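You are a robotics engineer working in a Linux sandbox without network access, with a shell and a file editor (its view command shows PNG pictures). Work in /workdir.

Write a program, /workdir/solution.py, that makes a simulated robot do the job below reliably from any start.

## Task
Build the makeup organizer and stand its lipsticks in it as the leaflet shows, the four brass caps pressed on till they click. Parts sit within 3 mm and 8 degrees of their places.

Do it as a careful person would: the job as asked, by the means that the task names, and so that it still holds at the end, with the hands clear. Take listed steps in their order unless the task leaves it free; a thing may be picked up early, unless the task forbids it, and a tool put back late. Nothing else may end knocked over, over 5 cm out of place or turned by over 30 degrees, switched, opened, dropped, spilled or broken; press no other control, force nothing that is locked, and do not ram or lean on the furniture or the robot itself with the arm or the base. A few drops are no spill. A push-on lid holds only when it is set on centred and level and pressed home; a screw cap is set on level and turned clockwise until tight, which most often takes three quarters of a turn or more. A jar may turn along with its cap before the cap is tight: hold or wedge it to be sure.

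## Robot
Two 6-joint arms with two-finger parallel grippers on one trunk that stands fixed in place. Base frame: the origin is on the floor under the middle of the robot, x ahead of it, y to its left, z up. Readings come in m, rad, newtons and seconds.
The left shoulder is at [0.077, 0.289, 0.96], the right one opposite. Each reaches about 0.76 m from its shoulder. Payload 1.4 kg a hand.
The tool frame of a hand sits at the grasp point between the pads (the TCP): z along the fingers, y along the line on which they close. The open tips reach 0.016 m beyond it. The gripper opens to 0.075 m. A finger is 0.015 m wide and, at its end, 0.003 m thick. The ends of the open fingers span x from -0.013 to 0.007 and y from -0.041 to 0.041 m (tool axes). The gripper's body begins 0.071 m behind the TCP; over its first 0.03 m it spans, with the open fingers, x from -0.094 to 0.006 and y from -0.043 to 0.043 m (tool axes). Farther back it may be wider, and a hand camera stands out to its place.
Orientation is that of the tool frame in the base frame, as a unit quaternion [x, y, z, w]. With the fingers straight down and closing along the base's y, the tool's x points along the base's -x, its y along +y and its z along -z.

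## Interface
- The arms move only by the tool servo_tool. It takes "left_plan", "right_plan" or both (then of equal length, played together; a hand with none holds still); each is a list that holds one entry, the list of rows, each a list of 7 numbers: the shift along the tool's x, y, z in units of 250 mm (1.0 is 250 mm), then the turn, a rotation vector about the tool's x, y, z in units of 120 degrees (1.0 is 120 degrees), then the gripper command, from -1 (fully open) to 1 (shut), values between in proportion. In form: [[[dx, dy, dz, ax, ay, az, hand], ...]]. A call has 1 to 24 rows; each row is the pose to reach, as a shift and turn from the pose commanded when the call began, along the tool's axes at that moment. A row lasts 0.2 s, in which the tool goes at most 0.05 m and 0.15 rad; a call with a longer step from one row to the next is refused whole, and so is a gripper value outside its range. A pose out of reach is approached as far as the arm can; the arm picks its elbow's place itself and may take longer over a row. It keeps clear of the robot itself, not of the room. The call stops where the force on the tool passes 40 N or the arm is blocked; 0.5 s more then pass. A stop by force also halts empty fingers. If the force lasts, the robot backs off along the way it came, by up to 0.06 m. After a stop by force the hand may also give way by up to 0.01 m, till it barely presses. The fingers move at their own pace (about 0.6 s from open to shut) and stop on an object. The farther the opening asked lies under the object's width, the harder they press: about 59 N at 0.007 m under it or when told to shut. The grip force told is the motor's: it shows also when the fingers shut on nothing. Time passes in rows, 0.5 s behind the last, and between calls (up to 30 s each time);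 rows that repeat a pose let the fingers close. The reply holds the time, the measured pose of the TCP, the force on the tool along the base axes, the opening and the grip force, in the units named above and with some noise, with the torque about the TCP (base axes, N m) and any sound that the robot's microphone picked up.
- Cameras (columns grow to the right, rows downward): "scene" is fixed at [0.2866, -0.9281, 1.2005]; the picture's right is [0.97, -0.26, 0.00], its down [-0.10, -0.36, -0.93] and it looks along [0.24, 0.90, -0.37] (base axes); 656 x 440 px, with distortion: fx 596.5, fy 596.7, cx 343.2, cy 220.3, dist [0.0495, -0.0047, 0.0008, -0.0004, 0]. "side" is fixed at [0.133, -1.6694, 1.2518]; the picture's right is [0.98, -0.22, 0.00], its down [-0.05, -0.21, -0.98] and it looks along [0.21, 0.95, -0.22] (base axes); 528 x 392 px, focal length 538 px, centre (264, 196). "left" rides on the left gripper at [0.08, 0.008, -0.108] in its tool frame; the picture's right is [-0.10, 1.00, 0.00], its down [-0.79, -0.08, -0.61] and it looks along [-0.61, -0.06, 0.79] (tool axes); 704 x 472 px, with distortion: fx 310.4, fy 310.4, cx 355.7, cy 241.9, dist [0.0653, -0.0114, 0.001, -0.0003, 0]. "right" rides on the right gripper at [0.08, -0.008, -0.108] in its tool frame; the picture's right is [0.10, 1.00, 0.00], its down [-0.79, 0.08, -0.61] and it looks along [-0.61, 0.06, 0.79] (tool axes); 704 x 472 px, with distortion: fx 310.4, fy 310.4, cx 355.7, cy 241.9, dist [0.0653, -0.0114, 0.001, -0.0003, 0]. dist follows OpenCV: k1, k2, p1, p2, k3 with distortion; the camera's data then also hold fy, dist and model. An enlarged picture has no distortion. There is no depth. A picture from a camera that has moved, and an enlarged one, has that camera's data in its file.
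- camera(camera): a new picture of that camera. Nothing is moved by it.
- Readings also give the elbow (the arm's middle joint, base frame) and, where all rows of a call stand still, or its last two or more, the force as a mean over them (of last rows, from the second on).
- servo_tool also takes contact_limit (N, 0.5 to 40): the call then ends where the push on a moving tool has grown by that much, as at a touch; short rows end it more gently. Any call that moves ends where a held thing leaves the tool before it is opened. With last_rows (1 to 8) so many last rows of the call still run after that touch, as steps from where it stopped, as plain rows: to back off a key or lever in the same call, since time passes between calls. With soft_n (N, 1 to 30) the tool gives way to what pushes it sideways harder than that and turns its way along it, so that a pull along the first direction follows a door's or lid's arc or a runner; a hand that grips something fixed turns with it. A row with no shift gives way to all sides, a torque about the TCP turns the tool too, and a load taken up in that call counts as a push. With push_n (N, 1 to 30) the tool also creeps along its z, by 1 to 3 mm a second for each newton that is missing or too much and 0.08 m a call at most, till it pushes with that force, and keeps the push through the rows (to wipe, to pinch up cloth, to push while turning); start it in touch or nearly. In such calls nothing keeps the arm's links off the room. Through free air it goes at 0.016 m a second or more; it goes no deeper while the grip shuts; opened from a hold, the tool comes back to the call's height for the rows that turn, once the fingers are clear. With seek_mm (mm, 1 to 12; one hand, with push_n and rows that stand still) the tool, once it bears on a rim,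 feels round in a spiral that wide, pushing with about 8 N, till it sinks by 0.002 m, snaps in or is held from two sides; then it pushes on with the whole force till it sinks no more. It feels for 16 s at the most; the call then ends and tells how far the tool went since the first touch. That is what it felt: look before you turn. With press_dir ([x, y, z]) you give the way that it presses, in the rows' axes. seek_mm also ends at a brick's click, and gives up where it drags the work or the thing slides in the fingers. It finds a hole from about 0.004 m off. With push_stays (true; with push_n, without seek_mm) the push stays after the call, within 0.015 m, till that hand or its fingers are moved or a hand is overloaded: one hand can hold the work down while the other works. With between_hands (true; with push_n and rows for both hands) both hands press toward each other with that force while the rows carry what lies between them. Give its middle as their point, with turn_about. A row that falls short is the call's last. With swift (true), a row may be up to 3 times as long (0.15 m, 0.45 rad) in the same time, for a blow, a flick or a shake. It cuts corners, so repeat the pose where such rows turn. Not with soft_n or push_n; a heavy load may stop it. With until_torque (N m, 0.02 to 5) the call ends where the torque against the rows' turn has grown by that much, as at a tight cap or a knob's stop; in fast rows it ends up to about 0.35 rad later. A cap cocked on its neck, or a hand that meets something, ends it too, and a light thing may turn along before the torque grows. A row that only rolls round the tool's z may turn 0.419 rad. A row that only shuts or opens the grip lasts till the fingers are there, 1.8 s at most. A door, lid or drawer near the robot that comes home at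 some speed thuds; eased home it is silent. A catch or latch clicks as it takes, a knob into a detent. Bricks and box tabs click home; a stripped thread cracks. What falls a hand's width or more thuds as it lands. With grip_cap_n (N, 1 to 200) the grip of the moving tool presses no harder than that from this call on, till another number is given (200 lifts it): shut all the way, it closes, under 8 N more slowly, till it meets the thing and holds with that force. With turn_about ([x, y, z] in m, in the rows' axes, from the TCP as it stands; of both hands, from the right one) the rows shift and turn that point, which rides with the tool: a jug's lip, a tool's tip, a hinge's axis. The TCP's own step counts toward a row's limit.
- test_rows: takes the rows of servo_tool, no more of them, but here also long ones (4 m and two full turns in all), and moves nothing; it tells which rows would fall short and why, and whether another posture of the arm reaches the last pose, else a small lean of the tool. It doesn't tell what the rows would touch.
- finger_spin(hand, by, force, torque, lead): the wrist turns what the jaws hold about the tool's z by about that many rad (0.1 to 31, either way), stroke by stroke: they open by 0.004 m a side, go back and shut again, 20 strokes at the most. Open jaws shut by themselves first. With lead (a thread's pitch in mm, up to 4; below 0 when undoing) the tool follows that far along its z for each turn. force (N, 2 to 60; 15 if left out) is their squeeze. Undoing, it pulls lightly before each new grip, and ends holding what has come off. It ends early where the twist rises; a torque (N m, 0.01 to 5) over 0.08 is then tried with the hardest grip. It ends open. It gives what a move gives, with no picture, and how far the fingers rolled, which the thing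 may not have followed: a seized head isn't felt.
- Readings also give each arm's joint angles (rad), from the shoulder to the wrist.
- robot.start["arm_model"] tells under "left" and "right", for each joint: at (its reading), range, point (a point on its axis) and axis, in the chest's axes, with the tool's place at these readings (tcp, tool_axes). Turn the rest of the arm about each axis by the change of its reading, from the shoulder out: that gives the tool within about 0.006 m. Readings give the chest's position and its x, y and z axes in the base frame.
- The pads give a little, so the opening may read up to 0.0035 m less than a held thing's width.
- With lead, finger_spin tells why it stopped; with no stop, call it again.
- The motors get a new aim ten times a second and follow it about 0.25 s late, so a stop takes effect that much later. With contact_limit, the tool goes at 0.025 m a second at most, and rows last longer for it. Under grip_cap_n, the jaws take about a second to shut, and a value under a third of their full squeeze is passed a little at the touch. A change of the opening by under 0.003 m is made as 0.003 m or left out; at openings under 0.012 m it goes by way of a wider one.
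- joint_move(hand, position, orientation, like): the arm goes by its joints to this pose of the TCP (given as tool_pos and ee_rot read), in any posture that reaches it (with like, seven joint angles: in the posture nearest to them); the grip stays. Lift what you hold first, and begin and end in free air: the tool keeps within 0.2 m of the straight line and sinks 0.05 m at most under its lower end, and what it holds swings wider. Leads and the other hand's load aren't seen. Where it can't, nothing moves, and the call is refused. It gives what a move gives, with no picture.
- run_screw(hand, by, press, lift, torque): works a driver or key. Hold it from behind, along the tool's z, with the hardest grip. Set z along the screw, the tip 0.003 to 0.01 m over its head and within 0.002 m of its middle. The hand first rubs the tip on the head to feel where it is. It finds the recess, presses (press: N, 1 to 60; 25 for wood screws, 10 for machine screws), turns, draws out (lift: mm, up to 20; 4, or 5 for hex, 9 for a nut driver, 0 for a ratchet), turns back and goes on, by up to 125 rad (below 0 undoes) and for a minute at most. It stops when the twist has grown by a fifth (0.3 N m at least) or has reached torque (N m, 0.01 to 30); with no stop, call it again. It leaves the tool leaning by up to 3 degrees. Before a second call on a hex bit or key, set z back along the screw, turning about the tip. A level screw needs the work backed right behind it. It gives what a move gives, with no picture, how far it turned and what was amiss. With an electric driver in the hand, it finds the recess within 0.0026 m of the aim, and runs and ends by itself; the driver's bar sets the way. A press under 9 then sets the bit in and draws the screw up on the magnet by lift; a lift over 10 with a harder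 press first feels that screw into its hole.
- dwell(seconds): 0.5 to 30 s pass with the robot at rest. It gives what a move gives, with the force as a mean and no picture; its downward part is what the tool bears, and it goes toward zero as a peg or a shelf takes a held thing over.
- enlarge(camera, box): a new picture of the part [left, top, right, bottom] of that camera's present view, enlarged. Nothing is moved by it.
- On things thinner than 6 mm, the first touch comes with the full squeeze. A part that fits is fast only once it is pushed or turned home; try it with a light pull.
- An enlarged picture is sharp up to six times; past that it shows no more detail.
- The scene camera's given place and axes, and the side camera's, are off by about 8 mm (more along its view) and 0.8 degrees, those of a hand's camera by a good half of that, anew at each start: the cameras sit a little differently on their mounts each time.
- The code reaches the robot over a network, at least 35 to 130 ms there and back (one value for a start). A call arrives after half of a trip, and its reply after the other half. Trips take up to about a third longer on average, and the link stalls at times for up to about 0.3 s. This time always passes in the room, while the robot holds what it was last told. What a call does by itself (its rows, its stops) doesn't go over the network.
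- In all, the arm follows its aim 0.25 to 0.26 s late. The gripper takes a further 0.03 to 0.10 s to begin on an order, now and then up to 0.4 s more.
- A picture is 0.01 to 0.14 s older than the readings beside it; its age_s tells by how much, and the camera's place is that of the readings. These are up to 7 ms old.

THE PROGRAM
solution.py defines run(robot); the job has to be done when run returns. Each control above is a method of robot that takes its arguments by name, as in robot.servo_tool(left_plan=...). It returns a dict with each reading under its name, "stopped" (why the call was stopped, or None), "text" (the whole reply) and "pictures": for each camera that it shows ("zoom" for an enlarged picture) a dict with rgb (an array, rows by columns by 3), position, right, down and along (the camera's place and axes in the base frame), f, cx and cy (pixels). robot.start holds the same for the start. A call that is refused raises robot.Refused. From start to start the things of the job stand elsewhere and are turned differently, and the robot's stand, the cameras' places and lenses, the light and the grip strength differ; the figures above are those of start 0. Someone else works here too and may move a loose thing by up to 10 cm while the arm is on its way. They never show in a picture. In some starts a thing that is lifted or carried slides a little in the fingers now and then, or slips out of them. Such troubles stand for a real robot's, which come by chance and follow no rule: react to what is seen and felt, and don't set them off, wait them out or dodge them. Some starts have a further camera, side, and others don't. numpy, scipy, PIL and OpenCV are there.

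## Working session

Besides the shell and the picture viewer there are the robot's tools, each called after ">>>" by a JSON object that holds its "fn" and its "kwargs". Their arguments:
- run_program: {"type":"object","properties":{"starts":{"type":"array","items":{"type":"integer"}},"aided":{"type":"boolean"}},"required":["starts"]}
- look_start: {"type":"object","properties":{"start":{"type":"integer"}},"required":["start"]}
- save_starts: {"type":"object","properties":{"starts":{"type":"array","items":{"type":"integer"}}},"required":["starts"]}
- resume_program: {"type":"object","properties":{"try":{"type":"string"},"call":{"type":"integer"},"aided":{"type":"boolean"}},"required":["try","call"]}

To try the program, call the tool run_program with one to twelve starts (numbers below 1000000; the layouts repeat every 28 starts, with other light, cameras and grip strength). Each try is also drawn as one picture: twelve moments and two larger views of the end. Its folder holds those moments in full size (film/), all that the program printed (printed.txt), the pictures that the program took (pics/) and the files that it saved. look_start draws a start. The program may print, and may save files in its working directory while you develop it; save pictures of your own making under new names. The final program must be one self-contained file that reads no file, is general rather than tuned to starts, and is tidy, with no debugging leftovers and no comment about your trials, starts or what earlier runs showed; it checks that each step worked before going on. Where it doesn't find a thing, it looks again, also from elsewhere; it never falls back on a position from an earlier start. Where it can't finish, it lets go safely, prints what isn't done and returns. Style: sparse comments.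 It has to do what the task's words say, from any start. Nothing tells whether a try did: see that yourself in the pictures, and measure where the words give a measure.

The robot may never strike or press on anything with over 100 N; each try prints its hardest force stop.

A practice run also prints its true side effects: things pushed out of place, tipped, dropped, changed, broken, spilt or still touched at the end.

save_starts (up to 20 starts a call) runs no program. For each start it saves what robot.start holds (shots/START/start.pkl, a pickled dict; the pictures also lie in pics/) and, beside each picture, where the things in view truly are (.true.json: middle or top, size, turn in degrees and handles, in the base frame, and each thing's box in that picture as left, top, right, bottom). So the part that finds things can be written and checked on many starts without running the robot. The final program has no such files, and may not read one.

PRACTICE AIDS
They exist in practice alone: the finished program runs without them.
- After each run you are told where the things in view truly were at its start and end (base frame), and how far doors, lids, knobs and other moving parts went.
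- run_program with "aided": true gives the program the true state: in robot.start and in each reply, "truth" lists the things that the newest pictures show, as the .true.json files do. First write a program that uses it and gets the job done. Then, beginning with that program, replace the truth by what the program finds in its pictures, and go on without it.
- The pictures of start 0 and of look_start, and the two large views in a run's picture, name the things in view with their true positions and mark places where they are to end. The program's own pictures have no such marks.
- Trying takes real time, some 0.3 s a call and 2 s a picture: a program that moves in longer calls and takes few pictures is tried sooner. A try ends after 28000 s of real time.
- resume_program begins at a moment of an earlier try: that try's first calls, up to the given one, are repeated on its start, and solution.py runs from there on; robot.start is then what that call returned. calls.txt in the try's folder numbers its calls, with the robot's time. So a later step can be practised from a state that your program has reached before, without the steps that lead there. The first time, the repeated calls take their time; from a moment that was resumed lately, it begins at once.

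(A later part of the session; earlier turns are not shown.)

```bash
cd /workdir; cat dev/src/d_arm.py
```

```text
# ---------------------------------------------------------------- the arms

LOW = np.array([-2.583, -1.536, .035, -1.536, .035, -2.059])
HIGH = np.array([3.019, 2.059, 3.054, 1.536, 3.107, 2.059])
ZERO = np.array([0, 0, 90, 90, 90, 0]) * DEG
UPPER_ARM, FOREARM, FOREARM_BEND = .264, np.hypot(.245, .06), np.arctan2(.06, .245)
STIFFNESS = np.array([80, 80, 80, 10, 10, 10])
FRICTION = np.array([6, 13.8, 8.8, 5.4, 7, 6]) * MM
BACKLASH = np.array([2.1, .6, 0, 0, .7, .6]) * MM
FINGERS_DOWN = np.diag([-1., 1, -1, 1])
STRETCHED = .67
OPEN = .075
LOOSE = (8, 8, 0, 0, 0, 8), I4


def tool_pose(p, yaw, tilt):
    """Fingers down, then tilted toward the direction yaw (degrees)."""
    return pose(p) @ spin(np.multiply(yaw, DEG)) @ turn(np.multiply.outer(tilt, -EY * DEG)) @ FINGERS_DOWN


def between(A, B, shares):
    d = twist(inv(A) @ B)
    return A @ pose(np.outer(shares, d[:3])) @ turn(np.outer(shares, d[3:]))


def hand(T, gap):
    return [(FINGERS[k], T @ pose(np.multiply.outer(gap * k / 2, EY))) for k in (1, -1)] + [(PALM, T)]


def picture_pose(picture):
    u, _, vt = np.linalg.svd(np.column_stack([picture[k] for k in ('right', 'down', 'along')]))
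    return pose(picture['position'], u @ vt)


class Camera(Frame):
    def __init__(self, belief, parent, T, sigma, name, picture):
        super().__init__(belief, parent, T, sigma)
        self.name, self.plain, self.samples, self.table_colour = name, View(picture, self), [], np.array([95., 115, 140])


class Body(Frame):
    def __init__(self, belief, name, shape, parent=None, T=I4):
        super().__init__(belief, parent, T)
        self.name, self.shape, self.known = name, shape, False
        self.sense, self.credit, self.play = 0, 0, LOOSE


class Arm:
    """Kinematics with the estimated errors, and moves that allow for the joints' friction and softness."""

    def __init__(self, scene, name):
        self.scene, self.name, self.side = scene, name, 1 if name == 'left' else -1
        belief, start, s = scene.belief, scene.robot.start, self.side
        self.axes = np.array([[0, 0, -s], EY, EY, EY, [s, 0, 0], [0, 0, s]], float)
        self.nominal = np.array([mm(60, 300 * s, 960), mm(20, 0, 0), mm(0, 0, 264), mm(245, 0, 60), mm(0, 0, -74), I4,
                                 mm(-44, 0, -166.3) @ FINGERS_DOWN])
        self.shoulder, self.links = self.nominal[0, :3, 3], []
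        for T, axis, shift, lean, offset in zip(self.nominal, [*self.axes, EZ], ((12, 8, 5), 3, 4, 4, 3, 3, 4),
                                                (.8, .3, .4, .4, .4, .4, .4), (.8, .8, .8, 2.4, 2.4, 2.4, 0)):
            self.links.append(Frame(belief, self.links[-1] if self.links else None, T,
                                    np.r_[np.broadcast_to(shift, 3), np.hypot(lean, offset * axis)]))
        self.tool = self.links[-1]
        model = start['arm_model'][name]
        chest = pose(start['chest position'], np.transpose(start['chest axes']))
        mount = inv(chest @ pose(model['tcp'], np.transpose(model['tool_axes']))) @ picture_pose(start['pictures'][name])
        self.mount = pose(mount[:3, 3], Rotation.from_matrix(mount[:3, :3]).as_matrix())
        self.camera = Camera(belief, self.tool, self.mount, [3.5, 3.5, 7, .5, .5, .5], name, start['pictures'][name])
        self.fingers, self.aligned = Body(belief, 'fingers', FINGER_EDGES, self.tool), 0
        self.fingers.blur([.4, .4, .4, 1, 1, 1])
        self.reading, self.slack, self.way, self.bias = None, np.zeros(6), np.zeros(6), np.zeros(6)
        self.command, self.lost, self.squeeze, self.opening = None, True, 200, OPEN
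        self.held, self.weight, self.sag = None, 0., np.zeros(6)
        self.read(start)

    def chain(self, q, links=None):
        """Poses after each joint, and of the tool."""
        links = [link.local for link in self.links] if links is None else links
        joints, poses = turn((q - ZERO)[..., None] * self.axes), [I4]
        for j in range(6):
            poses.append(poses[-1] @ links[j] @ joints[..., j, :, :])
        return poses[1:] + [poses[-1] @ links[6]]

    def ideal_ik(self, T):
        x, z = T[..., :3, 0], T[..., :3, 2]
        wrist = T[..., :3, 3] - .1663 * z - .044 * x - self.shoulder
        bearing = np.arctan2(wrist[..., 1], wrist[..., 0])
        out = unit(wrist * [1, 1, 0])
        across = out[..., [1, 0, 2]] * [-1, 1, 1]
        pitch = np.arctan2((z * out).sum(-1), -z[..., 2])
        u = (wrist * out).sum(-1) - .02 - .074 * np.sin(pitch)
        v = wrist[..., 2] + .074 * np.cos(pitch)
        span = np.hypot(u, v)
        d = span.clip(.05, .5145)
        q2 = np.arctan2(u, v) - np.arccos((d * d + UPPER_ARM ** 2 - FOREARM ** 2) / (2 * d * UPPER_ARM))
        q3 = np.arccos((d * d - UPPER_ARM ** 2 - FOREARM ** 2) / (2 * UPPER_ARM * FOREARM)) + FOREARM_BEND
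        n = out * np.cos(pitch)[..., None] + EZ * np.sin(pitch)[..., None]
        roll = np.arctan2((np.cross(n, x) * z).sum(-1), -(n * x).sum(-1))
        swing = np.arcsin((z * across).sum(-1).clip(-1, 1))
        q = np.stack([-self.side * bearing, q2, q3, np.pi - pitch - q2 - q3, np.pi / 2 + self.side * swing,
                      self.side * roll], -1)
        limits = np.minimum(q - LOW, HIGH - q) - [0, .05, .05, .05, .3, .05]
        return q, np.minimum(limits.min(-1), np.minimum(6 * (.505 - span), 3 * (span - .19)))

    def solve(self, T, rounds=4):
        """Joint angles that truly bring the tool to T, and the room left to the limits (negative: out of reach)."""
        q, room = self.ideal_ik(self.nominal[0] @ inv(self.links[0].local) @ T)
        for _ in range(rounds):
            q, room = self.ideal_ik(self.chain(q, self.nominal)[6] @ inv(self.chain(q)[6]) @ T)
        return q, room

    def motion(self, q, point, links=None):
        """How each joint moves a point of the tool and turns the tool: (..., 6 joints, 6)."""
        P = self.chain(q, links)
        axes = np.stack([T[..., :3, :3] @ axis for T, axis in zip(P, self.axes)], -2)
        levers = np.stack([apply(P[6], point) - T[..., :3, 3] for T in P[:6]], -2)
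        return np.concatenate([np.cross(axes, levers), axes], -1)

    def read(self, reply):
        """Merges the fine reading of the position with the coarse ones of the angles."""
        q = np.array(reply[self.name + '_joint angles'])[[0, 1, 3, 4, 5, 6]]
        T, trust = self.chain(q, self.nominal)[6], np.repeat([12, 1], 3)
        turned = Rotation.from_quat(reply[self.name + '_ee_rot']) * Rotation.from_matrix(T[:3, :3].T)
        error = np.r_[reply[self.name + '_tool_pos'] - T[:3, 3], turned.as_rotvec()] * trust
        J = self.motion(q, np.zeros(3), self.nominal) * trust
        self.note(q + np.linalg.solve(J @ J.T + np.eye(6), J @ error))
        self.gap = reply[self.name + '_finger_gap']

    def note(self, reading):
        change = reading - (reading if self.reading is None else self.reading)
        self.slack = np.clip(self.slack + change, -BACKLASH, BACKLASH)
        self.reading, self.q = reading, reading - self.slack
        for link, axis, angle, moved in zip(self.links, self.axes, self.q - ZERO, abs(change)):
            link.joint = turn(axis * angle)
            link.blur(np.r_[0, 0, 0, axis * np.sqrt(.07 ** 2 * moved + .03 ** 2 * min(moved / .01, 1))])
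        self.tool.blur(np.repeat([.8, .1], 3) * np.sqrt(np.linalg.norm(change)))

    def balls(self, q):
        """Centres of the balls that enclose the arm."""
        P = self.chain(q)
        p = [T[..., :3, 3] for T in P]
        bend = apply(P[2], np.array([.06, 0, .06]))
        return np.array([p[1] + (p[2] - p[1]) * s for s in np.linspace(.2, 1, 5)]
                        + [bend + (p[3] - bend) * s for s in np.linspace(0, 1, 5)]
                        + [p[4], apply(P[3], np.array([.055, 0, -.074])), apply(P[6], np.array([-.044, 0, -.125]))])

    def solids(self, q, gap, load=None):
        T = self.chain(q)[6]
        return hand(T, gap) + [(BALL, pose(c)) for c in self.balls(q)[2:]] + ([(load.shape, T @ load.local)] if load else [])

    def give(self, q, force, point):
        """How far the joints yield when the tool exerts a force at one of its points."""
        return self.motion(q, point)[..., :3] @ force / STIFFNESS

    def send(self, commands, **options):
        poses, last = [], self.chain(self.command, self.nominal)[6]
        for T in self.chain(commands, self.nominal)[6]:
            d = twist(inv(last) @ T)
            n = int(max(np.linalg.norm(d[:3]) / .049, np.linalg.norm(d[3:]) / .147)) + 1
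            poses.extend(between(last, T, np.arange(1, n + 1) / n))
            last = T
        last, self.command = self.chain(self.command, self.nominal)[6], commands[-1]
        for k in range(0, len(poses), 24):
            rows = twist(inv(last) @ np.array(poses[k:k + 24])) / np.repeat([.25, 120 * DEG], 3)
            rows = np.c_[rows, np.full(len(rows), 1 - 2 * self.opening / OPEN)]
            reply = self.scene.call('servo_tool', **{self.name + '_plan': [rows.round(7).tolist()]}, **options)
            last = poses[k:k + 24][-1]
            if reply['stopped'] or 'out of reach' in reply['text']:
                self.command, self.lost, self.sag = self.reading, True, np.zeros(6)
                raise Stopped(f'the {self.name} arm was stopped: {reply["stopped"] or "out of reach"}')
        return reply

    def take_command(self):
        """After a stop the commanded pose is unknown; this sets it anew."""
        T = self.chain(self.reading + self.sag, self.nominal)[6]
        try:
            self.scene.call('joint_move', hand=self.name, position=T[:3, 3].tolist(),
                            orientation=Rotation.from_matrix(T[:3, :3]).as_quat().tolist())
            self.lost = False
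        except self.scene.robot.Refused:
            pass
        self.command, self.bias = self.ideal_ik(T)[0], np.zeros(6)

    def play(self, path, push=None, point=np.zeros(3), rest=2, free=True):
        """Runs through the joint angles, one set a row. In free air the lag that is left is learnt."""
        path = np.array(path)
        sag = np.zeros_like(path)
        if self.held:
            sag += self.give(path, EZ * self.weight, apply(self.held.local, self.held.shape.centre))
        if push is not None:
            sag += self.give(path, push, point)
        share = np.minimum(np.arange(1, len(path) + 1) / min(len(path), 6), 1)[:, None]
        sag += (1 - share) * (self.sag - sag[0])
        q, lag, travel, commands = self.q, self.command - self.q - self.sag, np.zeros(6), []
        for target, yielded in zip(path, sag):
            moves = abs(target - q) > .4 * MM
            way = np.where(moves, np.sign(target - q), self.way)
            travel = travel * (way == self.way) + abs(target - q) * moves
            self.way, q = way, np.where(moves, target, q)
            lag = np.where(moves, self.bias + way * FRICTION, lag)
            commands.append(q + lag + yielded)
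        before, self.sag = self.q, sag[-1]
        reply = self.send(np.array(commands + commands[-1:] * rest))
        self.slack = np.where(travel > 10 * MM, self.way * BACKLASH, self.slack)
        self.q = self.reading - self.slack
        if free and self.q[2] > STRETCHED - .07:
            news = (self.command - self.q - self.sag - self.way * FRICTION - self.bias).clip(-3 * MM, 3 * MM)
            moved = (travel > 10 * MM) | ((self.q - before) * self.way > .7 * MM)
            stuck = ~moved & (travel > 0)
            self.bias = self.bias + np.where(moved, .2 * news, stuck * .5 * self.way * np.minimum(travel, 2 * MM))
        return reply

    def glide(self, via, pace=1., **options):
        """Moves through the given joint angles, slowing toward the end."""
        via = np.array([self.q, *via])
        fine = np.vstack([np.linspace(a, b, 8, endpoint=False) for a, b in zip(via, via[1:])] + [via[-1:]])
        T = self.chain(fine)[6]
        d = twist(inv(T[:-1]) @ T[1:])
        rows = np.r_[0, np.cumsum(np.maximum(np.linalg.norm(d[:, :3], axis=1) / .04, np.linalg.norm(d[:, 3:], axis=1) / .125))]
        share = np.linspace(0, 1, int(rows[-1] / pace * 1.15) + 3)[1:]
        share = np.interp(share, [0, .75, 1], [0, .85, 1])
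        return self.play(np.column_stack([np.interp(share * rows[-1], rows, x) for x in fine.T]), **options)

    def line(self, *targets, pace=.4, strict=True, **options):
        """Moves the tool straight through the targets; unless strict, as near to them as the arm can."""
        corners = [self.tool.pose(), *targets]
        q, room = self.solve(np.concatenate([between(a, b, np.arange(1, 7) / 6) for a, b in zip(corners, corners[1:])]))
        if strict and room.min() < -.06:
            raise Trouble(f'out of the {self.name} arm\'s reach')
        return self.glide(q.clip(LOW + .02, HIGH - .02), pace, **options)

    def rise(self, height):
        self.line(lifted(self.tool.pose(), height), pace=.25, strict=False)

    def settle(self, T, point, tolerance, tries=3):
        """Nudges the tool till a point of it is within the tolerance of where the pose T has it."""
        for k in range(tries + 1):
            now = self.tool.pose()
            miss = np.linalg.norm(np.r_[apply(now, point) - apply(T, point), twist(inv(now) @ T)[3:] * .03])
            if miss < tolerance or k == tries:
                return miss
            q = self.solve(T)[0]
            # A nearly straight elbow hardly moves the tool, and does not follow small orders.
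            self.play([q + (q[2] < STRETCHED - .07) * np.clip(self.q[2] - q[2], -.03, .03) * np.array([0, -.49, 1, -.51, 0, 0])])

    def relax(self):
        """Takes the push off whatever the tool touches."""
        start, self.way, self.sag = self.command, np.zeros(6), np.zeros(6)
        self.send(start + np.minimum(np.arange(1, 5) / 3, 1)[:, None] * (self.q + self.bias - start))

    def grip(self, opening, squeeze=None):
        self.opening = float(np.clip(opening, 0, OPEN))
        options = {} if squeeze in (None, self.squeeze) else {'grip_cap_n': squeeze}
        self.squeeze = squeeze or self.squeeze
        return self.send(self.command[None], **options)
```

```bash
cd /workdir; cat dev/src/e_scene.py
```

```text
# ---------------------------------------------------------------- the table and what is on it

ON_TABLE = np.array([1, 1, 0, 0, 0, 1])
IN_SLOT = (.4, 1, .2, .3, 1, .4)
LEANING = turn(EX * -30 * DEG)
HALF_TURNS = {BASE: spin(np.pi), DECK: spin(np.pi), DRAWER: mm(0, 15.2, 0) @ spin(np.pi)}
KNOB = np.array([[0, -58, 23], [4, -58, 23], [-4, -58, 23], [0, -58, 27]]) * MM
CELL = 5 * MM
GRID = np.stack(np.meshgrid(np.arange(.1, 1.05, CELL), np.arange(-1, 1, CELL), TABLE), -1)[:, :, 0]


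def cells(P):
    return np.rint((P[..., :2] - GRID[0, 0, :2]) / CELL).clip(0, np.array(GRID.shape[1::-1]) - 1).astype(np.int32)


class Scene:
    def __init__(self, robot):
        self.robot, self.belief, self.arms, self.bodies = robot, Belief(), [], []
        self.arms = [Arm(self, name) for name in ('left', 'right')]
        self.fixed = [Camera(self.belief, None, picture_pose(picture), [10, 10, 18, .9, .9, .9], name, picture)
                      for name, picture in robot.start['pictures'].items() if name in ('scene', 'side')]
        self.base, self.deck = self.add('base', BASE), self.add('deck', DECK)
        self.drawers = [self.add('drawer', DRAWER) for _ in range(2)]
        self.leaflet = self.add('leaflet', LEAFLET)
        self.racks = [self.add('wall rack', WALL_RACK), self.add('mirror rack', MIRROR_RACK)]
        self.walls = [self.add('wall', WALL, self.racks[0], x) for x in (0, 45, 90)]
        self.shorts = [self.add('short divider', SHORT, self.racks[0], x) for x in (130, 170)]
        self.long, self.mirror = self.add('long divider', LONG, self.racks[1], 0), self.add('mirror', MIRROR, self.racks[1], 40)
        self.cup = self.add('cup', CUP)
        self.lipsticks = [self.add(shape.colour + ' lipstick', shape) for shape in LIPSTICKS]
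        self.caps = [self.add('cap', CAP) for _ in range(4)]
        self.bare, self.glimpses, self.seen, self.sounds = np.zeros(GRID.shape[:2], np.uint8), [], [], ''

    def add(self, name, shape, rack=None, x=0):
        body = Body(self.belief, name, shape)
        if rack:
            across = spin(-90 * DEG * (shape.high[0] > shape.high[1]))
            body.put(rack, mm(x, 0, 5) @ across, IN_SLOT, inv(across) @ mm(0, 0, 5))
            body.play = (1, 3, .3, .5, 5, 1), inv(across)
        self.bodies.append(body)
        return body

    def family(self, body):
        return [body] + [b for child in self.bodies if child.parent is body for b in self.family(child)]

    def call(self, name, **arguments):
        reply = getattr(self.robot, name)(**arguments)
        self.sounds += str(reply.get('heard', ''))
        if 'left_tool_pos' in reply:
            for arm in self.arms:
                arm.read(reply)
        return reply

    def shoot(self, camera, points=None):
        """A picture; enlarged about the points, if any."""
        if points is None:
            picture = self.call('camera', camera=camera.name)['pictures'][camera.name]
        else:
            plain = camera.plain
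            u, size = plain.project(apply(inv(camera.pose()), points)), np.array([plain.w, plain.h])
            half = size / 2 * np.clip(((np.ptp(u, axis=0) + 30) / size).max(), .3 if camera.parent else .18, 1)
            middle = ((u.max(0) + u.min(0)) / 2).clip(half, size - half)
            box = np.r_[middle - half, middle + half].round().astype(int).tolist()
            picture = self.call('enlarge', camera=camera.name, box=box)['pictures']['zoom']
        for arm in self.arms:
            if arm.camera is camera:
                arm.note(arm.ideal_ik(picture_pose(picture) @ inv(arm.mount))[0])
        view = View(picture, camera)
        if len(camera.samples) < 4 and points is None:
            grid = np.stack(np.meshgrid(np.linspace(.36, .74, 30), np.linspace(-.5, .6, 60), TABLE), -1).reshape(-1, 3)
            grid = grid[~hidden(camera.pose()[:3, 3], grid, *self.blockers())]
            rgb = view.at(view.image * view.valid[..., None], view.project(apply(inv(camera.pose()), grid)))
            camera.samples.append(rgb[rgb.min(1) > 10])
            rgb = np.vstack(camera.samples)
            if len(rgb) > 30:
                blue = rgb[:, 2] / rgb[:, 0]
                camera.table_colour = np.median(rgb[blue > .93 * np.percentile(blue, 75)], axis=0)
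        return view

    def blockers(self):
        others = [(b, b.shape, b.pose(), .7 * MM) for b in self.bodies if b.known] + [(None, PEDESTAL, I4, 5 * MM)]
        for arm in self.arms:
            others += [(arm.fingers, shape, T, MM) for shape, T in hand(arm.tool.pose(), arm.gap)]
        return others, np.vstack([arm.balls(arm.q) for arm in self.arms])

    def open_pixels(self, view):
        """Mask of the pixels that nothing known accounts for."""
        others, balls = self.blockers()
        eye = view.camera.pose()[:3, 3]
        arms = [(BALL, pose(b)) for b in balls if np.linalg.norm(b - eye) > .2]
        return view.valid > view.cover([(shape, T) for _, shape, T, _ in others] + arms, 4)

    def guesses(self, view, body, free, rest):
        """Poses on the table at which the body and what it carries would fill a patch of their colours."""
        family, back = self.family(body), inv(view.camera.pose())
        places = [rest @ inv(body.pose()) @ b.pose() for b in family]
        inner = [apply(T, b.shape.inner[:12 + 48 // len(family)]) for b, T in zip(family, places)]
        hull = np.vstack([apply(T, b.shape.bulk) for b, T in zip(family, places)])
        hull = hull[ConvexHull(hull).vertices]
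        hull, centre, size = hull[thin(len(hull), 24)], np.vstack(inner).mean(0), np.linalg.norm(np.vstack(inner).std(0))
        likes = [view.like(b.shape.colour) * free for b in family]
        fills = [(like - .8 * view.like('table') - .3) * free for like in likes]
        around = np.max(likes, axis=0) / min(len(family), 2) + (1 - view.like('table')) * free * (.8 if body.shape is CAP else .1)
        turns = rest is not I4 or len(body.shape.boxes) > 0
        count, Z = 6000 // len(family) if turns else 600, np.zeros((0, 3))
        for like, points in zip(likes, inner):
            u = np.argwhere(cv2.blur(like, (3, 3)) > .6)[:, ::-1]
            if len(u):
                yaw = RANDOM.uniform(-np.pi, np.pi, count) * turns
                point = points[RANDOM.integers(len(points), size=count)]
                P = view.ground(u[RANDOM.integers(len(u), size=count)], TABLE + point[:, 2:])
                Z = np.r_[Z, np.c_[(P - np.einsum('nij,nj->ni', spin(yaw)[:, :3, :3], point - centre))[:, :2], yaw]]
        rose = spin(np.arange(16) * 22.5 * DEG)[:, :2, 0]

        def placed(Z):
            return pose(np.c_[Z[:, :2], np.full(len(Z), TABLE)]) @ spin(Z[:, 2]) @ pose(-centre * [1, 1, 0])

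        def best(Z, margin, most):
            Z = Z[(Z[:, 0] > .2) & (Z[:, 0] < .9) & (abs(Z[:, 1]) < .85)]
            T, kept = back @ placed(Z), []
            rim = view.project(apply(T, hull))
            rim = np.take_along_axis(rim, (rim @ rose.T).argmax(1)[..., None], 1)
            rim = np.concatenate([rim + margin * rose, (rim + np.roll(rim, 1, 1)) / 2 + margin * unit(rose + np.roll(rose, 1, 0))], 1)
            values = np.hstack([view.at(fill, view.project(apply(T, points))) for fill, points in zip(fills, inner)])
            score = values.mean(1) / np.maximum((values != 0).mean(1), .6) / .7 - view.at(around, rim).mean(1)
            while len(kept) < most and score.max(initial=0) > .05:
                z = Z[score.argmax()]
                kept.append([*z, score.max()])
                score[(np.linalg.norm(Z[:, :2] - z[:2], axis=1) < size) & (abs(wrap(Z[:, 2] - z[2])) < 40 * DEG)] = -9
            return np.reshape(kept, (-1, 4))

        Z = best(Z, 5, 10)
        for share in (.2, .1, .04):
            noise = RANDOM.normal(size=(120, 1, 3)) * share * [size, size, turns] * (np.arange(120) > 0)[:, None, None]
            Z = best((Z[:, :3] + noise).reshape(-1, 3), 3, 8)
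        return [(z[3], T @ rest) for z, T in zip(Z, placed(Z)) if z[3] > max(.3, .7 * Z[0, 3])]

    def find(self, view, body, rests=(I4,)):
        """Looks for a body anywhere on the table."""
        family = self.family(body)
        before, saved, results = (body.parent, body.known), self.belief.save(), []
        for b in family:
            b.known = False
        free = self.open_pixels(view)
        guesses = [(*guess, rest) for rest in rests for guess in self.guesses(view, body, free, rest)]
        for b in family:
            b.known = True
        for score, T, rest in sorted(guesses, key=lambda g: -g[0])[:4]:
            self.belief.restore(saved)
            body.put(None, T, [100, 100, .2, .1, .1, 60 * bool(len(body.shape.boxes))], inv(rest))
            fit = Fit(view, family, self.blockers)
            found = fit.run(.58, 8) and fit.evidence > min(body.shape.radius * (700 if len(body.shape.boxes) else 400) + 2, 45)
            log('   guess', body.name, round(score, 2), T[:2, 3], round(heading(T) / DEG), found, round(fit.quality, 2), fit.count, round(fit.evidence))
            if found:
                results.append((fit.evidence * score, self.belief.save()))
        self.belief.restore(max(results, key=lambda r: r[0])[1] if results else saved)
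        if results:
            body.sense, body.credit = 0, 1
            self.check_sense(view, body)
        else:
            body.parent = before[0]
            for b in family:
                b.known = before[1]
        return bool(results)

    def check_sense(self, view, body):
        """Weighs a body's pose against the one turned half round, which looks much the same."""
        if body.shape not in HALF_TURNS or body.sense > 60:
            return
        saved, evidence = self.belief.save(), []
        for T in (I4, HALF_TURNS[body.shape]):
            body.shift(T)
            body.blur(ON_TABLE)
            fit = Fit(view, [body], self.blockers)
            fit.run()
            knob = view.project(apply(inv(view.camera.pose()) @ body.pose(), KNOB))
            shows = body.shape is DRAWER and ~body.shape.hides(apply(inv(body.pose()), view.camera.pose()[:3, 3]), KNOB - EY * 4 * MM)
            evidence.append(fit.evidence + 10 * (view.at((view.like('gold') - .4 * view.like('pink') - .4 * view.like('table')) * view.valid, knob) * shows).sum())
            self.belief.restore(saved)
        body.sense += evidence[0] - evidence[1]
        log('   sense', body.name, np.round(evidence), round(body.sense))
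        if body.sense < 0:
            body.shift(HALF_TURNS[body.shape])
            body.blur(ON_TABLE)
            body.sense *= -1

    def refit(self, view, body, quality):
        """Fits a body that may have moved; True if it then matches clearly better."""
        saved, results = self.belief.save(), []
        for _ in range(3):
            body.blur(*body.play)
            fit = Fit(view, [b for b in self.family(body) if b.known], self.blockers)
            if fit.run(max(.42, quality + .08)):
                results.append((fit.evidence, self.belief.save()))
            self.belief.restore(saved)
            if fit.quality > .62:
                break
        if results:
            self.belief.restore(max(results, key=lambda r: r[0])[1])
        return bool(results)

    def gone(self, view, body):
        """Whether something else shows where the body should be."""
        X = apply(body.pose(), body.shape.inner[:60])
        others, balls = self.blockers()
        X = X[~hidden(view.camera.pose()[:3, 3], X, [o for o in others if o[0] not in self.family(body)], balls)]
        u = view.project(apply(inv(view.camera.pose()), X))
        others = ('table', 'wood', 'white') if body.shape in LIPSTICKS + [CUP] else ('table',)
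        return view.at(np.max([view.like(colour) for colour in others], 0) * view.valid, u).sum() > 14 + 4 * len(others[1:])

    def look(self, camera, points=None):
        """Takes a picture and fits what is known to it. Gives the view and the bodies that were confirmed."""
        view = self.shoot(camera, points)
        self.seen = self.digest(view)
        return view, self.seen

    def digest(self, view):
        camera = view.camera
        for arm in self.arms:
            if arm.camera is camera and arm.aligned < 2 and arm.gap > .074:
                arm.aligned += bool(Fit(view, [arm.fingers], lambda: ([], np.zeros((0, 3)))).run(.6))
                log('  fingers', arm.aligned, twist(inv(arm.mount) @ camera.local) / np.repeat([MM, DEG], 3))
        C = np.array([apply(inv(camera.pose()) @ b.pose(), b.shape.centre) for b in self.bodies])
        shown = [b for b, c, u in zip(self.bodies, C, view.project(C)) if b.known and c[2] > 0 and b is not self.leaflet
                 and (abs(u - [view.w / 2, view.h / 2]) < np.array([view.w, view.h]) / 2 + b.shape.radius / c[2] * view.f).all()]
        saved, fit = self.belief.save(), Fit(view, shown, self.blockers)
        if not shown or not fit.run(0):
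            return []
        log('  look', camera.name, ' '.join('%s %.2f/%d' % (b.name[:8], q, n) for b, q, n in zip(shown, fit.qualities, fit.amounts) if n))
        quality, amount = dict(zip(shown, fit.qualities)), dict(zip(shown, fit.amounts))
        for body in shown:
            family = [b for b in self.family(body) if b in shown]
            quality[body] = max(quality[body], sum(quality[b] * amount[b] for b in family) / (sum(amount[b] for b in family) + 1e-9))
        seen = [b for b in shown if quality[b] > .5 and amount[b] > 6]
        missed = [b for b in shown if quality[b] <= .5 and amount[b] > 10]
        if missed:
            self.belief.restore(saved)
            if seen and not Fit(view, seen, self.blockers).run():
                seen = []
        for body in missed if camera.parent else ():
            if body.known and body.play and amount[body] > 16 and self.refit(view, body, quality[body]):
                seen.append(body)
                log('   refit', body.name)
            elif self.gone(view, body):
                body.credit -= body.parent is None
                log('   missed', body.name, body.credit)
                if body.credit <= 0 and body.parent is None:
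                    for b in self.family(body):
                        b.known = False
            elif quality[body] > .36 and amount[body] > 40 and Fit(view, [body], self.blockers).run(.36):
                seen.append(body)
                log('   faint', body.name)
        for body in seen:
            body.credit = min(body.credit + 1, 2)
            self.check_sense(view, body)
        for a, b in itertools.permutations(self.caps, 2):
            if a.known and b.parent is None and np.linalg.norm(a.pose()[:3, 3] - b.pose()[:3, 3]) < .011:
                b.known = False
        return seen

    def scan(self, camera):
        """Looks, and searches the picture for whatever is missing."""
        view = self.look(camera)[0]
        for body in self.bodies:
            if not body.known and body.parent is None and body is not self.leaflet:
                self.find(view, body)
        if not self.leaflet.known:
            self.glimpses.append((view, inv(camera.pose()), self.open_pixels(view) * (view.like('paper') - view.like('table') - .15)))
        if camera.parent:
            self.bare |= view.at(view.like('table') * view.valid, view.project(apply(inv(camera.pose()), GRID))) > .6
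        view.maps = {}
        return view

    def find_leaflet(self):
        """The pose at which the leaflet covers its print, and no more, in all pictures so far."""
        x, z = (a.ravel() for a in np.meshgrid(np.linspace(-.22, .22, 12), np.linspace(-.02, .3, 9)))
        points, inside = apply(LEANING, np.c_[x, 0 * x, z]), (abs(x) < .2) & (z > 0)
        points[:, 2] = points[:, 2].clip(0)
        Z = RANDOM.uniform([.55, -.35, -130 * DEG], [.92, .5, -50 * DEG], (3000, 3))
        for size in (.03, .015, .006, 0):
            T = pose(np.c_[Z[:, :2], np.full(len(Z), TABLE + .005)]) @ spin(Z[:, 2])
            score = sum(view.at(chart, view.project(apply(back @ T, points))) @ (2. * inside - 1)
                        for view, back, chart in self.glimpses)
            best = np.argsort(-score)[:12]
            Z = np.vstack([Z[best], (Z[best] + RANDOM.normal(size=(50, 12, 3)) * size * [1, 1, 4]).reshape(-1, 3)])
        log('leaflet', Z[0], score.max())
        # The outline then settles on the edges between the sheet and whatever is not white.
        Z, points = Z[:1], apply(LEANING, np.c_[x, 0 * x, z].clip([-.2, 0, 0], [.2, 0, .3])[~inside])
        outward = apply(LEANING, np.c_[np.sign(x) * (abs(x) > .2), 0 * x, -1. * (z < 0)][~inside])
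        for size in (.03, .02, .01, .005, .003):
            Z = np.vstack([Z, (Z + RANDOM.normal(size=(600 // len(Z), len(Z), 3)) * size * [.5, 1, 3]).reshape(-1, 3)])
            T = pose(np.c_[Z[:, :2], np.full(len(Z), TABLE + .005)]) @ spin(Z[:, 2])
            score = sum(np.sign(d) * view.at(view.image[..., 0] * (chart != 0), view.project(apply(back @ T, points - outward * d))).sum(1)
                        for view, back, chart in self.glimpses for d in (-.012, -.005, .005, .012))
            Z = Z[np.argsort(-score)[:10]]
        self.leaflet.put(None, T[score.argmax()] @ LEANING, 0)
        self.leaflet.known, self.glimpses = True, []
        log('leaflet', Z[0], score.max())

    def table_mask(self):
        count, labels, sizes, _ = cv2.connectedComponentsWithStats(cv2.morphologyEx(self.bare, cv2.MORPH_OPEN, np.ones((5, 5))))
        mask = np.zeros_like(self.bare)
        if count > 1:
            inside = np.argwhere(labels == 1 + sizes[1:, cv2.CC_STAT_AREA].argmax())[:, ::-1]
            cv2.fillConvexPoly(mask, cv2.convexHull(inside.astype(np.int32)), 1)
        return cv2.erode(mask, np.ones((7, 7))) > 0
```

```bash
cd /workdir; cat dev/src/b_shapes.py; cat dev/drawers.py
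```

```text
# ---------------------------------------------------------------- shapes (sizes in mm)

# Log red/green and blue/green against the table's, their spreads, and the range of log brightness.
COLOURS = {
    'table': (0, 0, .035, .035, -1.0, .5),
    'white': (.17, -.19, .045, .055, -.3, 1.5),
    'paper': (.17, -.21, .05, .07, -.1, 1.5),
    'wood': (.37, -.51, .05, .085, -1.1, .5),
    'gold': (.31, -.82, .08, .16, -1.0, .7),
    'pink': (.48, -.07, .075, .045, -.7, .6),
    'green': (-.12, -.20, .04, .055, -1.4, .4),
    'red': (1.15, -.02, .22, .08, -1.2, .1),
    'purple': (.56, .37, .11, .11, -1.0, .2),
    'orange': (.72, -.55, .075, .10, -.9, .3),
    'dark': (.14, -.14, .06, .06, -3.0, -.4),
}
NAMES = list(COLOURS)


def segment(a, b, pitch):
    n = max(2, int(np.linalg.norm(b - a) / pitch + .6))
    return a + (np.arange(n)[:, None] + .5) / n * (b - a)


class Shape:
    """Boxes, convex hulls and turned profiles, with their edges as rows: point, tangent, two normals, id, colour."""

    def __init__(self, colour, boxes=(), lathes=(), hulls=(), lines=(), bevel=.5, pitch=2.):
        self.colour, self.bevel, self.pitch, self.rows = colour, bevel * MM, pitch * MM, []
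        self.boxes = np.array(boxes, float).reshape(-1, 3, 2) * MM
        self.lathes = [(T, np.array(profile, float) * MM, tint) for T, profile, tint in lathes]
        self.corners = [np.array(list(itertools.product(*b))) for b in self.boxes] + [np.array(h) * MM for h in hulls]
        faces = [np.unique(ConvexHull(c).equations.round(6), axis=0) for c in self.corners]
        most = max([len(f) for f in faces], default=1)
        self.planes = np.array([np.resize(f, (most, 4)) for f in faces]).reshape(-1, most, 4)
        for box in self.boxes:
            self.add_box(box)
        for T, profile, tint in self.lathes:
            self.add_circles(T, profile, tint)
        for a, b, n1, n2 in lines:
            a, b = np.array(a) * MM, np.array(b) * MM
            self.add(segment(a, b, self.pitch), unit(b - a), n1, n2, colour)
        self.edges = np.vstack(self.rows or [np.zeros((0, 14))])
        cloud = [self.edges[:, :3]]
        for c, planes in list(zip(self.corners, faces))[len(self.boxes):]:
            cloud += [c] + [segment(a, b, 4 * MM) for a, b in itertools.combinations(c, 2)
                            if (abs(np.c_[[a, b], [1, 1]] @ planes.T).max(0) < 1e-5).sum() > 1]
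        for T, profile, _ in self.lathes:
            ring = spin(np.arange(12) * 30 * DEG)[:, :3, 0] * profile[:, 0].max()
            cloud += [apply(T, ring + EZ * h) for h in np.arange(profile[:, 1].min(), profile[:, 1].max(), 6 * MM)]
        cloud = np.vstack(cloud)
        self.low, self.high = cloud.min(0), cloud.max(0)
        self.centre, self.radius = (self.low + self.high) / 2, np.linalg.norm(self.high - self.low) / 2
        self.hull = cloud[ConvexHull(cloud).vertices]
        cell = np.clip(self.radius / 8, 3 * MM, 9 * MM)
        self.cloud = np.vstack([self.hull[thin(len(self.hull), 40)],
                                cloud[np.unique(np.round(cloud / cell), axis=0, return_index=True)[1]]])
        inner = RANDOM.uniform(self.low, self.high, (1200, 3))
        self.inner = inner[self.distance(inner) <= 0]
        self.bulk = np.vstack(self.corners or [self.hull])

    def add(self, P, tangent, n1, n2, colour):
        tail = [len(self.rows), NAMES.index(colour)]
        self.rows.append(np.hstack([P] + [np.broadcast_to(x, (len(P), np.shape(x)[-1])) for x in (tangent, n1, n2, tail)]))

    def add_box(self, box):
        for k, si, sj in itertools.product(range(3), (0, 1), (0, 1)):
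            i, j = (k + 1) % 3, (k + 2) % 3
            ends = np.zeros((2, 3))
            ends[:, k], ends[:, i], ends[:, j] = box[k], box[i, si], box[j, sj]
            P, u, v = segment(*ends, self.pitch), np.eye(3)[i] * (2 * si - 1), np.eye(3)[j] * (2 * sj - 1)
            beside = (P[:, None] + .2 * MM * np.array([u - v, v - u, u + v]))[:, :, None]
            buried = ((beside > self.boxes[..., 0]) & (beside < self.boxes[..., 1])).all(3).any((1, 2))
            self.add(P[~buried], np.eye(3)[k], u, v, self.colour)

    def add_circles(self, T, profile, colour):
        normals, R = unit(np.diff(profile, axis=0)[:, ::-1] * [1, -1]), T[:3, :3].T
        for k, (r, h) in enumerate(profile):
            if r > 0:
                n = 20 if r < 5 * MM else 36 if r < 15 * MM else 72
                out = spin(np.arange(n) * 2 * np.pi / n)[:, :3, 0]
                n1, n2 = (out * a + EZ * b for a, b in normals[np.clip([k - 1, k], 0, len(normals) - 1)])
                self.add(apply(T, out * r + EZ * h), np.cross(EZ, out) @ R, n1 @ R, n2 @ R, colour)

    def outline(self, eye):
        """The edges that show from the eye: point, tangent, outward normal (zero on creases), id, colour."""
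        E = self.edges
        facing = np.einsum('ikj,ij->ik', E[:, 6:12].reshape(-1, 2, 3), unit(eye - E[:, :3]))
        front = facing > np.where((E[:, [7, 10]] < 0) & (facing[:, ::-1] <= 0) & (self is MIRROR), .3, 0)
        E, rim = E[front.any(1)], (front[:, :1] ^ front[:, 1:])[front.any(1)]
        both = E[:, 6:9] + E[:, 9:12]
        out = unit(np.cross(E[:, 3:6], eye - E[:, :3]))
        out *= np.sign((out * both).sum(1, keepdims=True))
        rounded = self.bevel * (np.where(rim, out, unit(both)) - both) * (E[:, 12:13] < 12 * len(self.boxes))
        rows = [np.hstack([E[:, :3] + rounded, E[:, 3:6], out * rim, E[:, 12:]])]
        for T, profile, colour in self.lathes:
            e = apply(inv(T), eye)
            for (r0, h0), (r1, h1) in zip(profile, profile[1:]):
                c = (r0 + (e[2] - h0) * (r1 - r0) / (h1 - h0)) / np.hypot(e[0], e[1]) if h1 > h0 + MM else 1
                for a in np.arctan2(e[1], e[0]) + np.arccos(c) * np.array([1, -1]) if abs(c) < 1 else ():
                    u = np.array([np.cos(a), np.sin(a), 0])
                    A, B = apply(T, np.array([u * r0 + EZ * h0, u * r1 + EZ * h1]))
                    P = segment(A, B, 1.2 * MM)
                    tail = [*unit(B - A), *T[:3, :3] @ u, len(self.rows) + len(rows), NAMES.index(colour)]
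                    rows.append(np.hstack([P, np.tile(tail, (len(P), 1))]))
        return np.vstack(rows)

    def hides(self, eye, X, grow=0.):
        """Which of the points X lie behind this shape."""
        d = X - eye
        near, far = 20 * MM * (self is PALM) / length(d), 1 - (MM + 2 * grow) / length(d)
        with np.errstate(all='ignore'):
            slope = np.tensordot(d, self.planes[..., :3], (1, 2))
            t = -(self.planes[..., :3] @ eye + self.planes[..., 3] + self.bevel * .45 + .05 * MM - grow) / slope
            enter, leave = np.where(slope < 0, t, 0).max(2), np.where(slope >= 0, t, 9).min(2)
            hit = ((enter < leave) & (enter > near[:, None]) & (enter < far[:, None])).any(1)
            for T, profile, _ in self.lathes:
                e, u = apply(inv(T), eye), d @ T[:3, :3]
                for (r0, h0), (r1, h1) in zip(profile, profile[1:]):
                    if h0 == h1:
                        t = (h0 - e[2]) / u[:, 2]
                        r = np.hypot(e[0] + t * u[:, 0], e[1] + t * u[:, 1])
                        hit |= (t > 0) & (t < far) & (r > min(r0, r1)) & (r < max(r0, r1) - .1 * MM + grow)
                        continue
                    k = (r1 - r0) / (h1 - h0)
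                    r, w = r0 + (grow - .1 * MM) * np.sign(h1 - h0) + k * (e[2] - h0), k * u[:, 2]
                    a, b, c = u[:, 0] ** 2 + u[:, 1] ** 2 - w * w, u[:, :2] @ e[:2] - r * w, e[:2] @ e[:2] - r * r
                    for t in (-b + np.sqrt(b * b - a * c) * np.array([[1], [-1]])) / a:
                        h = e[2] + t * u[:, 2]
                        hit |= (t > 0) & (t < far) & (h > min(h0, h1)) & (h < max(h0, h1))
        return hit

    def outside(self, X):
        """Distance of the points from the bounding box."""
        return length(np.maximum(abs(X - self.centre) - (self.high - self.centre), 0))

    def distance(self, X):
        d = (self.planes[..., :3] @ X.T + self.planes[..., 3:]).max(1).min(0, initial=1.)
        for T, profile, _ in self.lathes:
            P, h = apply(inv(T), X), profile[:, 1]
            radial = np.hypot(P[:, 0], P[:, 1]) - profile[:, 0].max()
            d = np.minimum(d, np.maximum(radial, abs(P[:, 2] - (h.max() + h.min()) / 2) - np.ptp(h) / 2))
        return d

    def solids(self):
        """Corner points of each convex piece."""
        ring = spin(np.arange(12) * 30 * DEG)[:, :3, 0]
        return self.corners + [apply(T, np.vstack([ring * r + EZ * h for r, h in p])) for T, p, _ in self.lathes]


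class Ball:
    """A piece of an arm."""
    centre, high, radius = np.zeros(3), np.full(3, 46 * MM), 46 * MM
    cloud = unit(np.array([p for p in itertools.product((-1, 0, 1), repeat=3) if any(p)])) * radius

    def distance(self, X):
        return length(X) - self.radius

    outside = distance

    def solids(self):
        return [self.cloud]


def slotted(x0, x1, y, floor, top, slots):
    xs = [x0] + [x + s * half for x, half in slots for s in (-1, 1)] + [x1]
    return [(a, b, -y, y, floor, top) for a, b in zip(xs[::2], xs[1::2])]


def fence(x, y, a, b, wall_x, wall_y, z0, z1):
    return [(x - a - wall_x, x + a + wall_x, y - b - wall_y, y - b, z0, z1), (x - a - wall_x, x - a, y - b, y + b, z0, z1),
            (x - a - wall_x, x + a + wall_x, y + b, y + b + wall_y, z0, z1), (x + a, x + a + wall_x, y - b, y + b, z0, z1)]


def lipstick_shape(colour):
    return Shape(colour, lathes=[(I4, [(0, 0), (8, 0), (10, 2), (10, 23)], colour), (I4, [(10.3, 23), (10.3, 29)], 'gold'),
                                 (I4, [(10, 29), (10, 75), (9, 76), (0, 76)], colour)])


def finger_shape(side):
    """A finger about its inner face, in the tool's axes. Each section gives z, back x, front x and the two thicknesses."""
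    sections = [(16, 7, -9, 3, 3), (-11, 7, -27, 6.3, 4), (-34, 7, -47, 16, 10), (-50, 7, -95, 25, 27), (-71, 7, -95, 29, 29)]
    rings = [[(x, y * side, z) for x, thick in ((back, a), (front, b)) for y in (0, thick)] for z, back, front, a, b in sections]
    return Shape('dark', hulls=[a + b for a, b in zip(rings, rings[1:])], bevel=0)


def finger_edges():
    """The outline of the open fingers as the hand's camera sees it."""
    lines = [((6.05, 39.6, 11.85), (6.2, 43.4, -10), EX, (0, 1, .3)), ((6.25, 44.8, -14.7), (6.4, 55, -39.4), EX, (0, 1, .3)),
             ((-12.9, 36.8, 8), (-27.4, 36.8, -13), -EY, (-.82, 0, .57))]
    return Shape('dark', lines=[np.array(line) * [1, side, 1] for line in lines for side in (1, -1)], bevel=0)


# A part's frame is under its middle; x runs to the right as seen from the organizer's front, y to its back.
RODS = [(x, y) for y in (50, -50) for x in (122, -122)]
GROOVES = (100, 0, -100)
BASE = Shape('white', [(-135, 135, -65, 65, 2.7, 8), (-135, 135, -65, -55.4, 8, 14), (-135, 135, 55.4, 65, 8, 14),
                       (-104, 104, 57, 63.5, 14, 37.5)] + slotted(-135, 135, 55.4, 8, 14, [(x, 4.5) for x in GROOVES[::-1]]),
             [(mm(x, y, 0), [(2.9, 14), (2.9, 78.8), (1.7, 80), (0, 80)], 'gold') for x, y in RODS])
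DECK = Shape('wood', [(-135, 135, -65, 65, 0, 8)] + fence(-42, -14, 41.9, 27.4, 4.1, 4.1, 8, 30)
             + fence(0, 46, 70.7, 2.9, 4.1, 5.2, 8, 24)
             + [(x, x + 2.8, y, y + 2.2, 8, 29.3) for x in (-83.9, -2.9) for y in (-18.1, -12.1)],
             [(mm(x, y, 0), [(3.6, 8.01), (3.6, 8)], 'wood') for x, y in RODS]
             + [(mm(58, -12, 0), [(29.4, 8), (29.4, 17.6), (25.7, 17.6), (25.7, 8)], 'wood')])
WALL = Shape('wood', [(-4, 4, -55, 55, 0, 56)], pitch=1.5)
LONG = Shape('white', [(-41.5, 41.5, -1.5, 1.5, 0, 17)] + slotted(-41.5, 41.5, 1.5, 17, 34, [(-14.4, 1.8), (14.4, 1.8)]),
             bevel=.2, pitch=1.)
SHORT = Shape('white', [(-1.5, 1.5, -27, 27, 17, 34), (-1.5, 1.5, -27, -1.8, 0, 17), (-1.5, 1.5, 1.8, 27, 0, 17)],
              bevel=.2, pitch=1.)
MIRROR = Shape('pink', [(-70, 70, -2.5, 2.5, 0, 110)], pitch=1.5)
MIRROR.inner = MIRROR.inner[((abs(MIRROR.inner[:, 0]) > 64 * MM) | (MIRROR.inner[:, 2] > 104 * MM)) & (MIRROR.inner[:, 2] > 15 * MM)]
DRAWER = Shape('pink', [(-45, 45, -46.5, 61.7, 0, 2)] + fence(0, 7.6, 42.2, 51.3, 2.8, 2.8, 2, 47),
               [(mm(0, -46.5, 23) @ turn(EX * 90 * DEG), [(3.9, 0), (3.9, 7.5), (7.8, 7.5), (7.8, 13.5), (5.8, 15.5), (0, 15.5)],
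                 'gold')], bevel=1.)
CUP = Shape('green', lathes=[(I4, [(0, 0), (25, 0), (25, 75), (22, 75), (22, 4), (0, 4)], 'green')])
CAP = Shape('gold', lathes=[(I4, [(3.2, 0), (7, 0), (7, 11), (4, 14), (0, 14)], 'gold')])
WALL_RACK = Shape('wood', [(-20, 190, -35, 35, 0, 5)]
                  + slotted(-20, 190, 35, 5, 14.3, [(0, 5), (45, 5), (90, 5), (130, 2.3), (170, 2.3)]))
MIRROR_RACK = Shape('wood', [(-20, 60, -40, 40, 0, 5)] + slotted(-20, 60, 40, 5, 14.3, [(0, 2.3), (40, 3.4)]))
LEAFLET = Shape('white', [(-200, 200, 0, 3, 0, 300)], pitch=5.)
LEAFLET.colour = 'paper'
FINGERS = {side: finger_shape(side) for side in (1, -1)}
FINGER_EDGES = finger_edges()
PALM = Shape('dark', bevel=0, hulls=[list(itertools.product(*box)) for box in (
    ((-94, 8), (-45, 45), (-84, -69)), ((-20, 8), (-42, 42), (-69, -56)), ((-78, -10), (-34, 34), (-170, -84)),
    ((-92, -70), (-22, 22), (-108, -84)), ((-10, 80), (-14, 14), (-124, -112)))]
    + [[(x, y, z) for x, z in ((70, -115), (90, -100), (105, -120), (85, -135)) for y in (-21, 21)]])
PLATES = (WALL, LONG, SHORT, MIRROR)
LIPSTICKS = [lipstick_shape(colour) for colour in ('red', 'purple', 'orange')]
BALL = Ball()
TABLETOP = Shape('table', [(150, 1200, -1000, 1000, 700, 740)], pitch=500.)
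PEDESTAL = Shape('dark', [(-100, 155, -500, 500, 700, 900), (-100, 140, -400, 400, 900, 920)], pitch=15.)
SHOULDER = Shape('dark', [(-80, 65, -60, 60, -60, 40)], pitch=15.)


import sys,glob,re,numpy as np
sys.path.insert(0,'/workdir/dev'); from moves import truths; from final import rel
for run in sorted(glob.glob(f'/workdir/runs/{sys.argv[1]}_start*'),key=lambda r:int(r.split('start')[1])):
    T={i:r.get('truth',[]) for i,n,k,r in truths(run.split('/')[-1])}; n=0; out=[]; push=None
    vec=lambda l:np.array(l.split('[')[1].split(']')[0].split(),float)
    for l in open(run+'/log.txt'):
        m=re.search(r'picture (\d+)',l)
        if m: n=int(m[1])
        if l.startswith('push '): push=l.split()[1][0]+l.split()[3]
        if l.startswith('placed drawer'): out.append('\n   ')
        if '  pushed' in l: y=vec(l)
        if 'inspected drawer' in l and push:
            b=[t for t in T.get(n,[]) if 'base' in t['name']]; d=[t for t in T.get(n,[]) if 'deck' in t['name']]
            c=[rel(t,b[0])-[*rel(d[0],b[0])[:2]/2,0,0,0] for t in T.get(n,[]) if 'drawer' in t['name']] if b and d else []
            c=sorted([v for v in c if abs(abs(v[0])-50)<8 and v[2]>770],key=lambda v:v[0])
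            out.append('%s t%.0f,%.0f v%.1f%s T%s;'%(push,y[1],y[2],-vec(l)[2],'' if 'drawer True' in l else '?','/'.join('%.1f'%(v[1]+5.4) for v in c))); push=None
    print(run.split('start')[1],' '.join(out))
```

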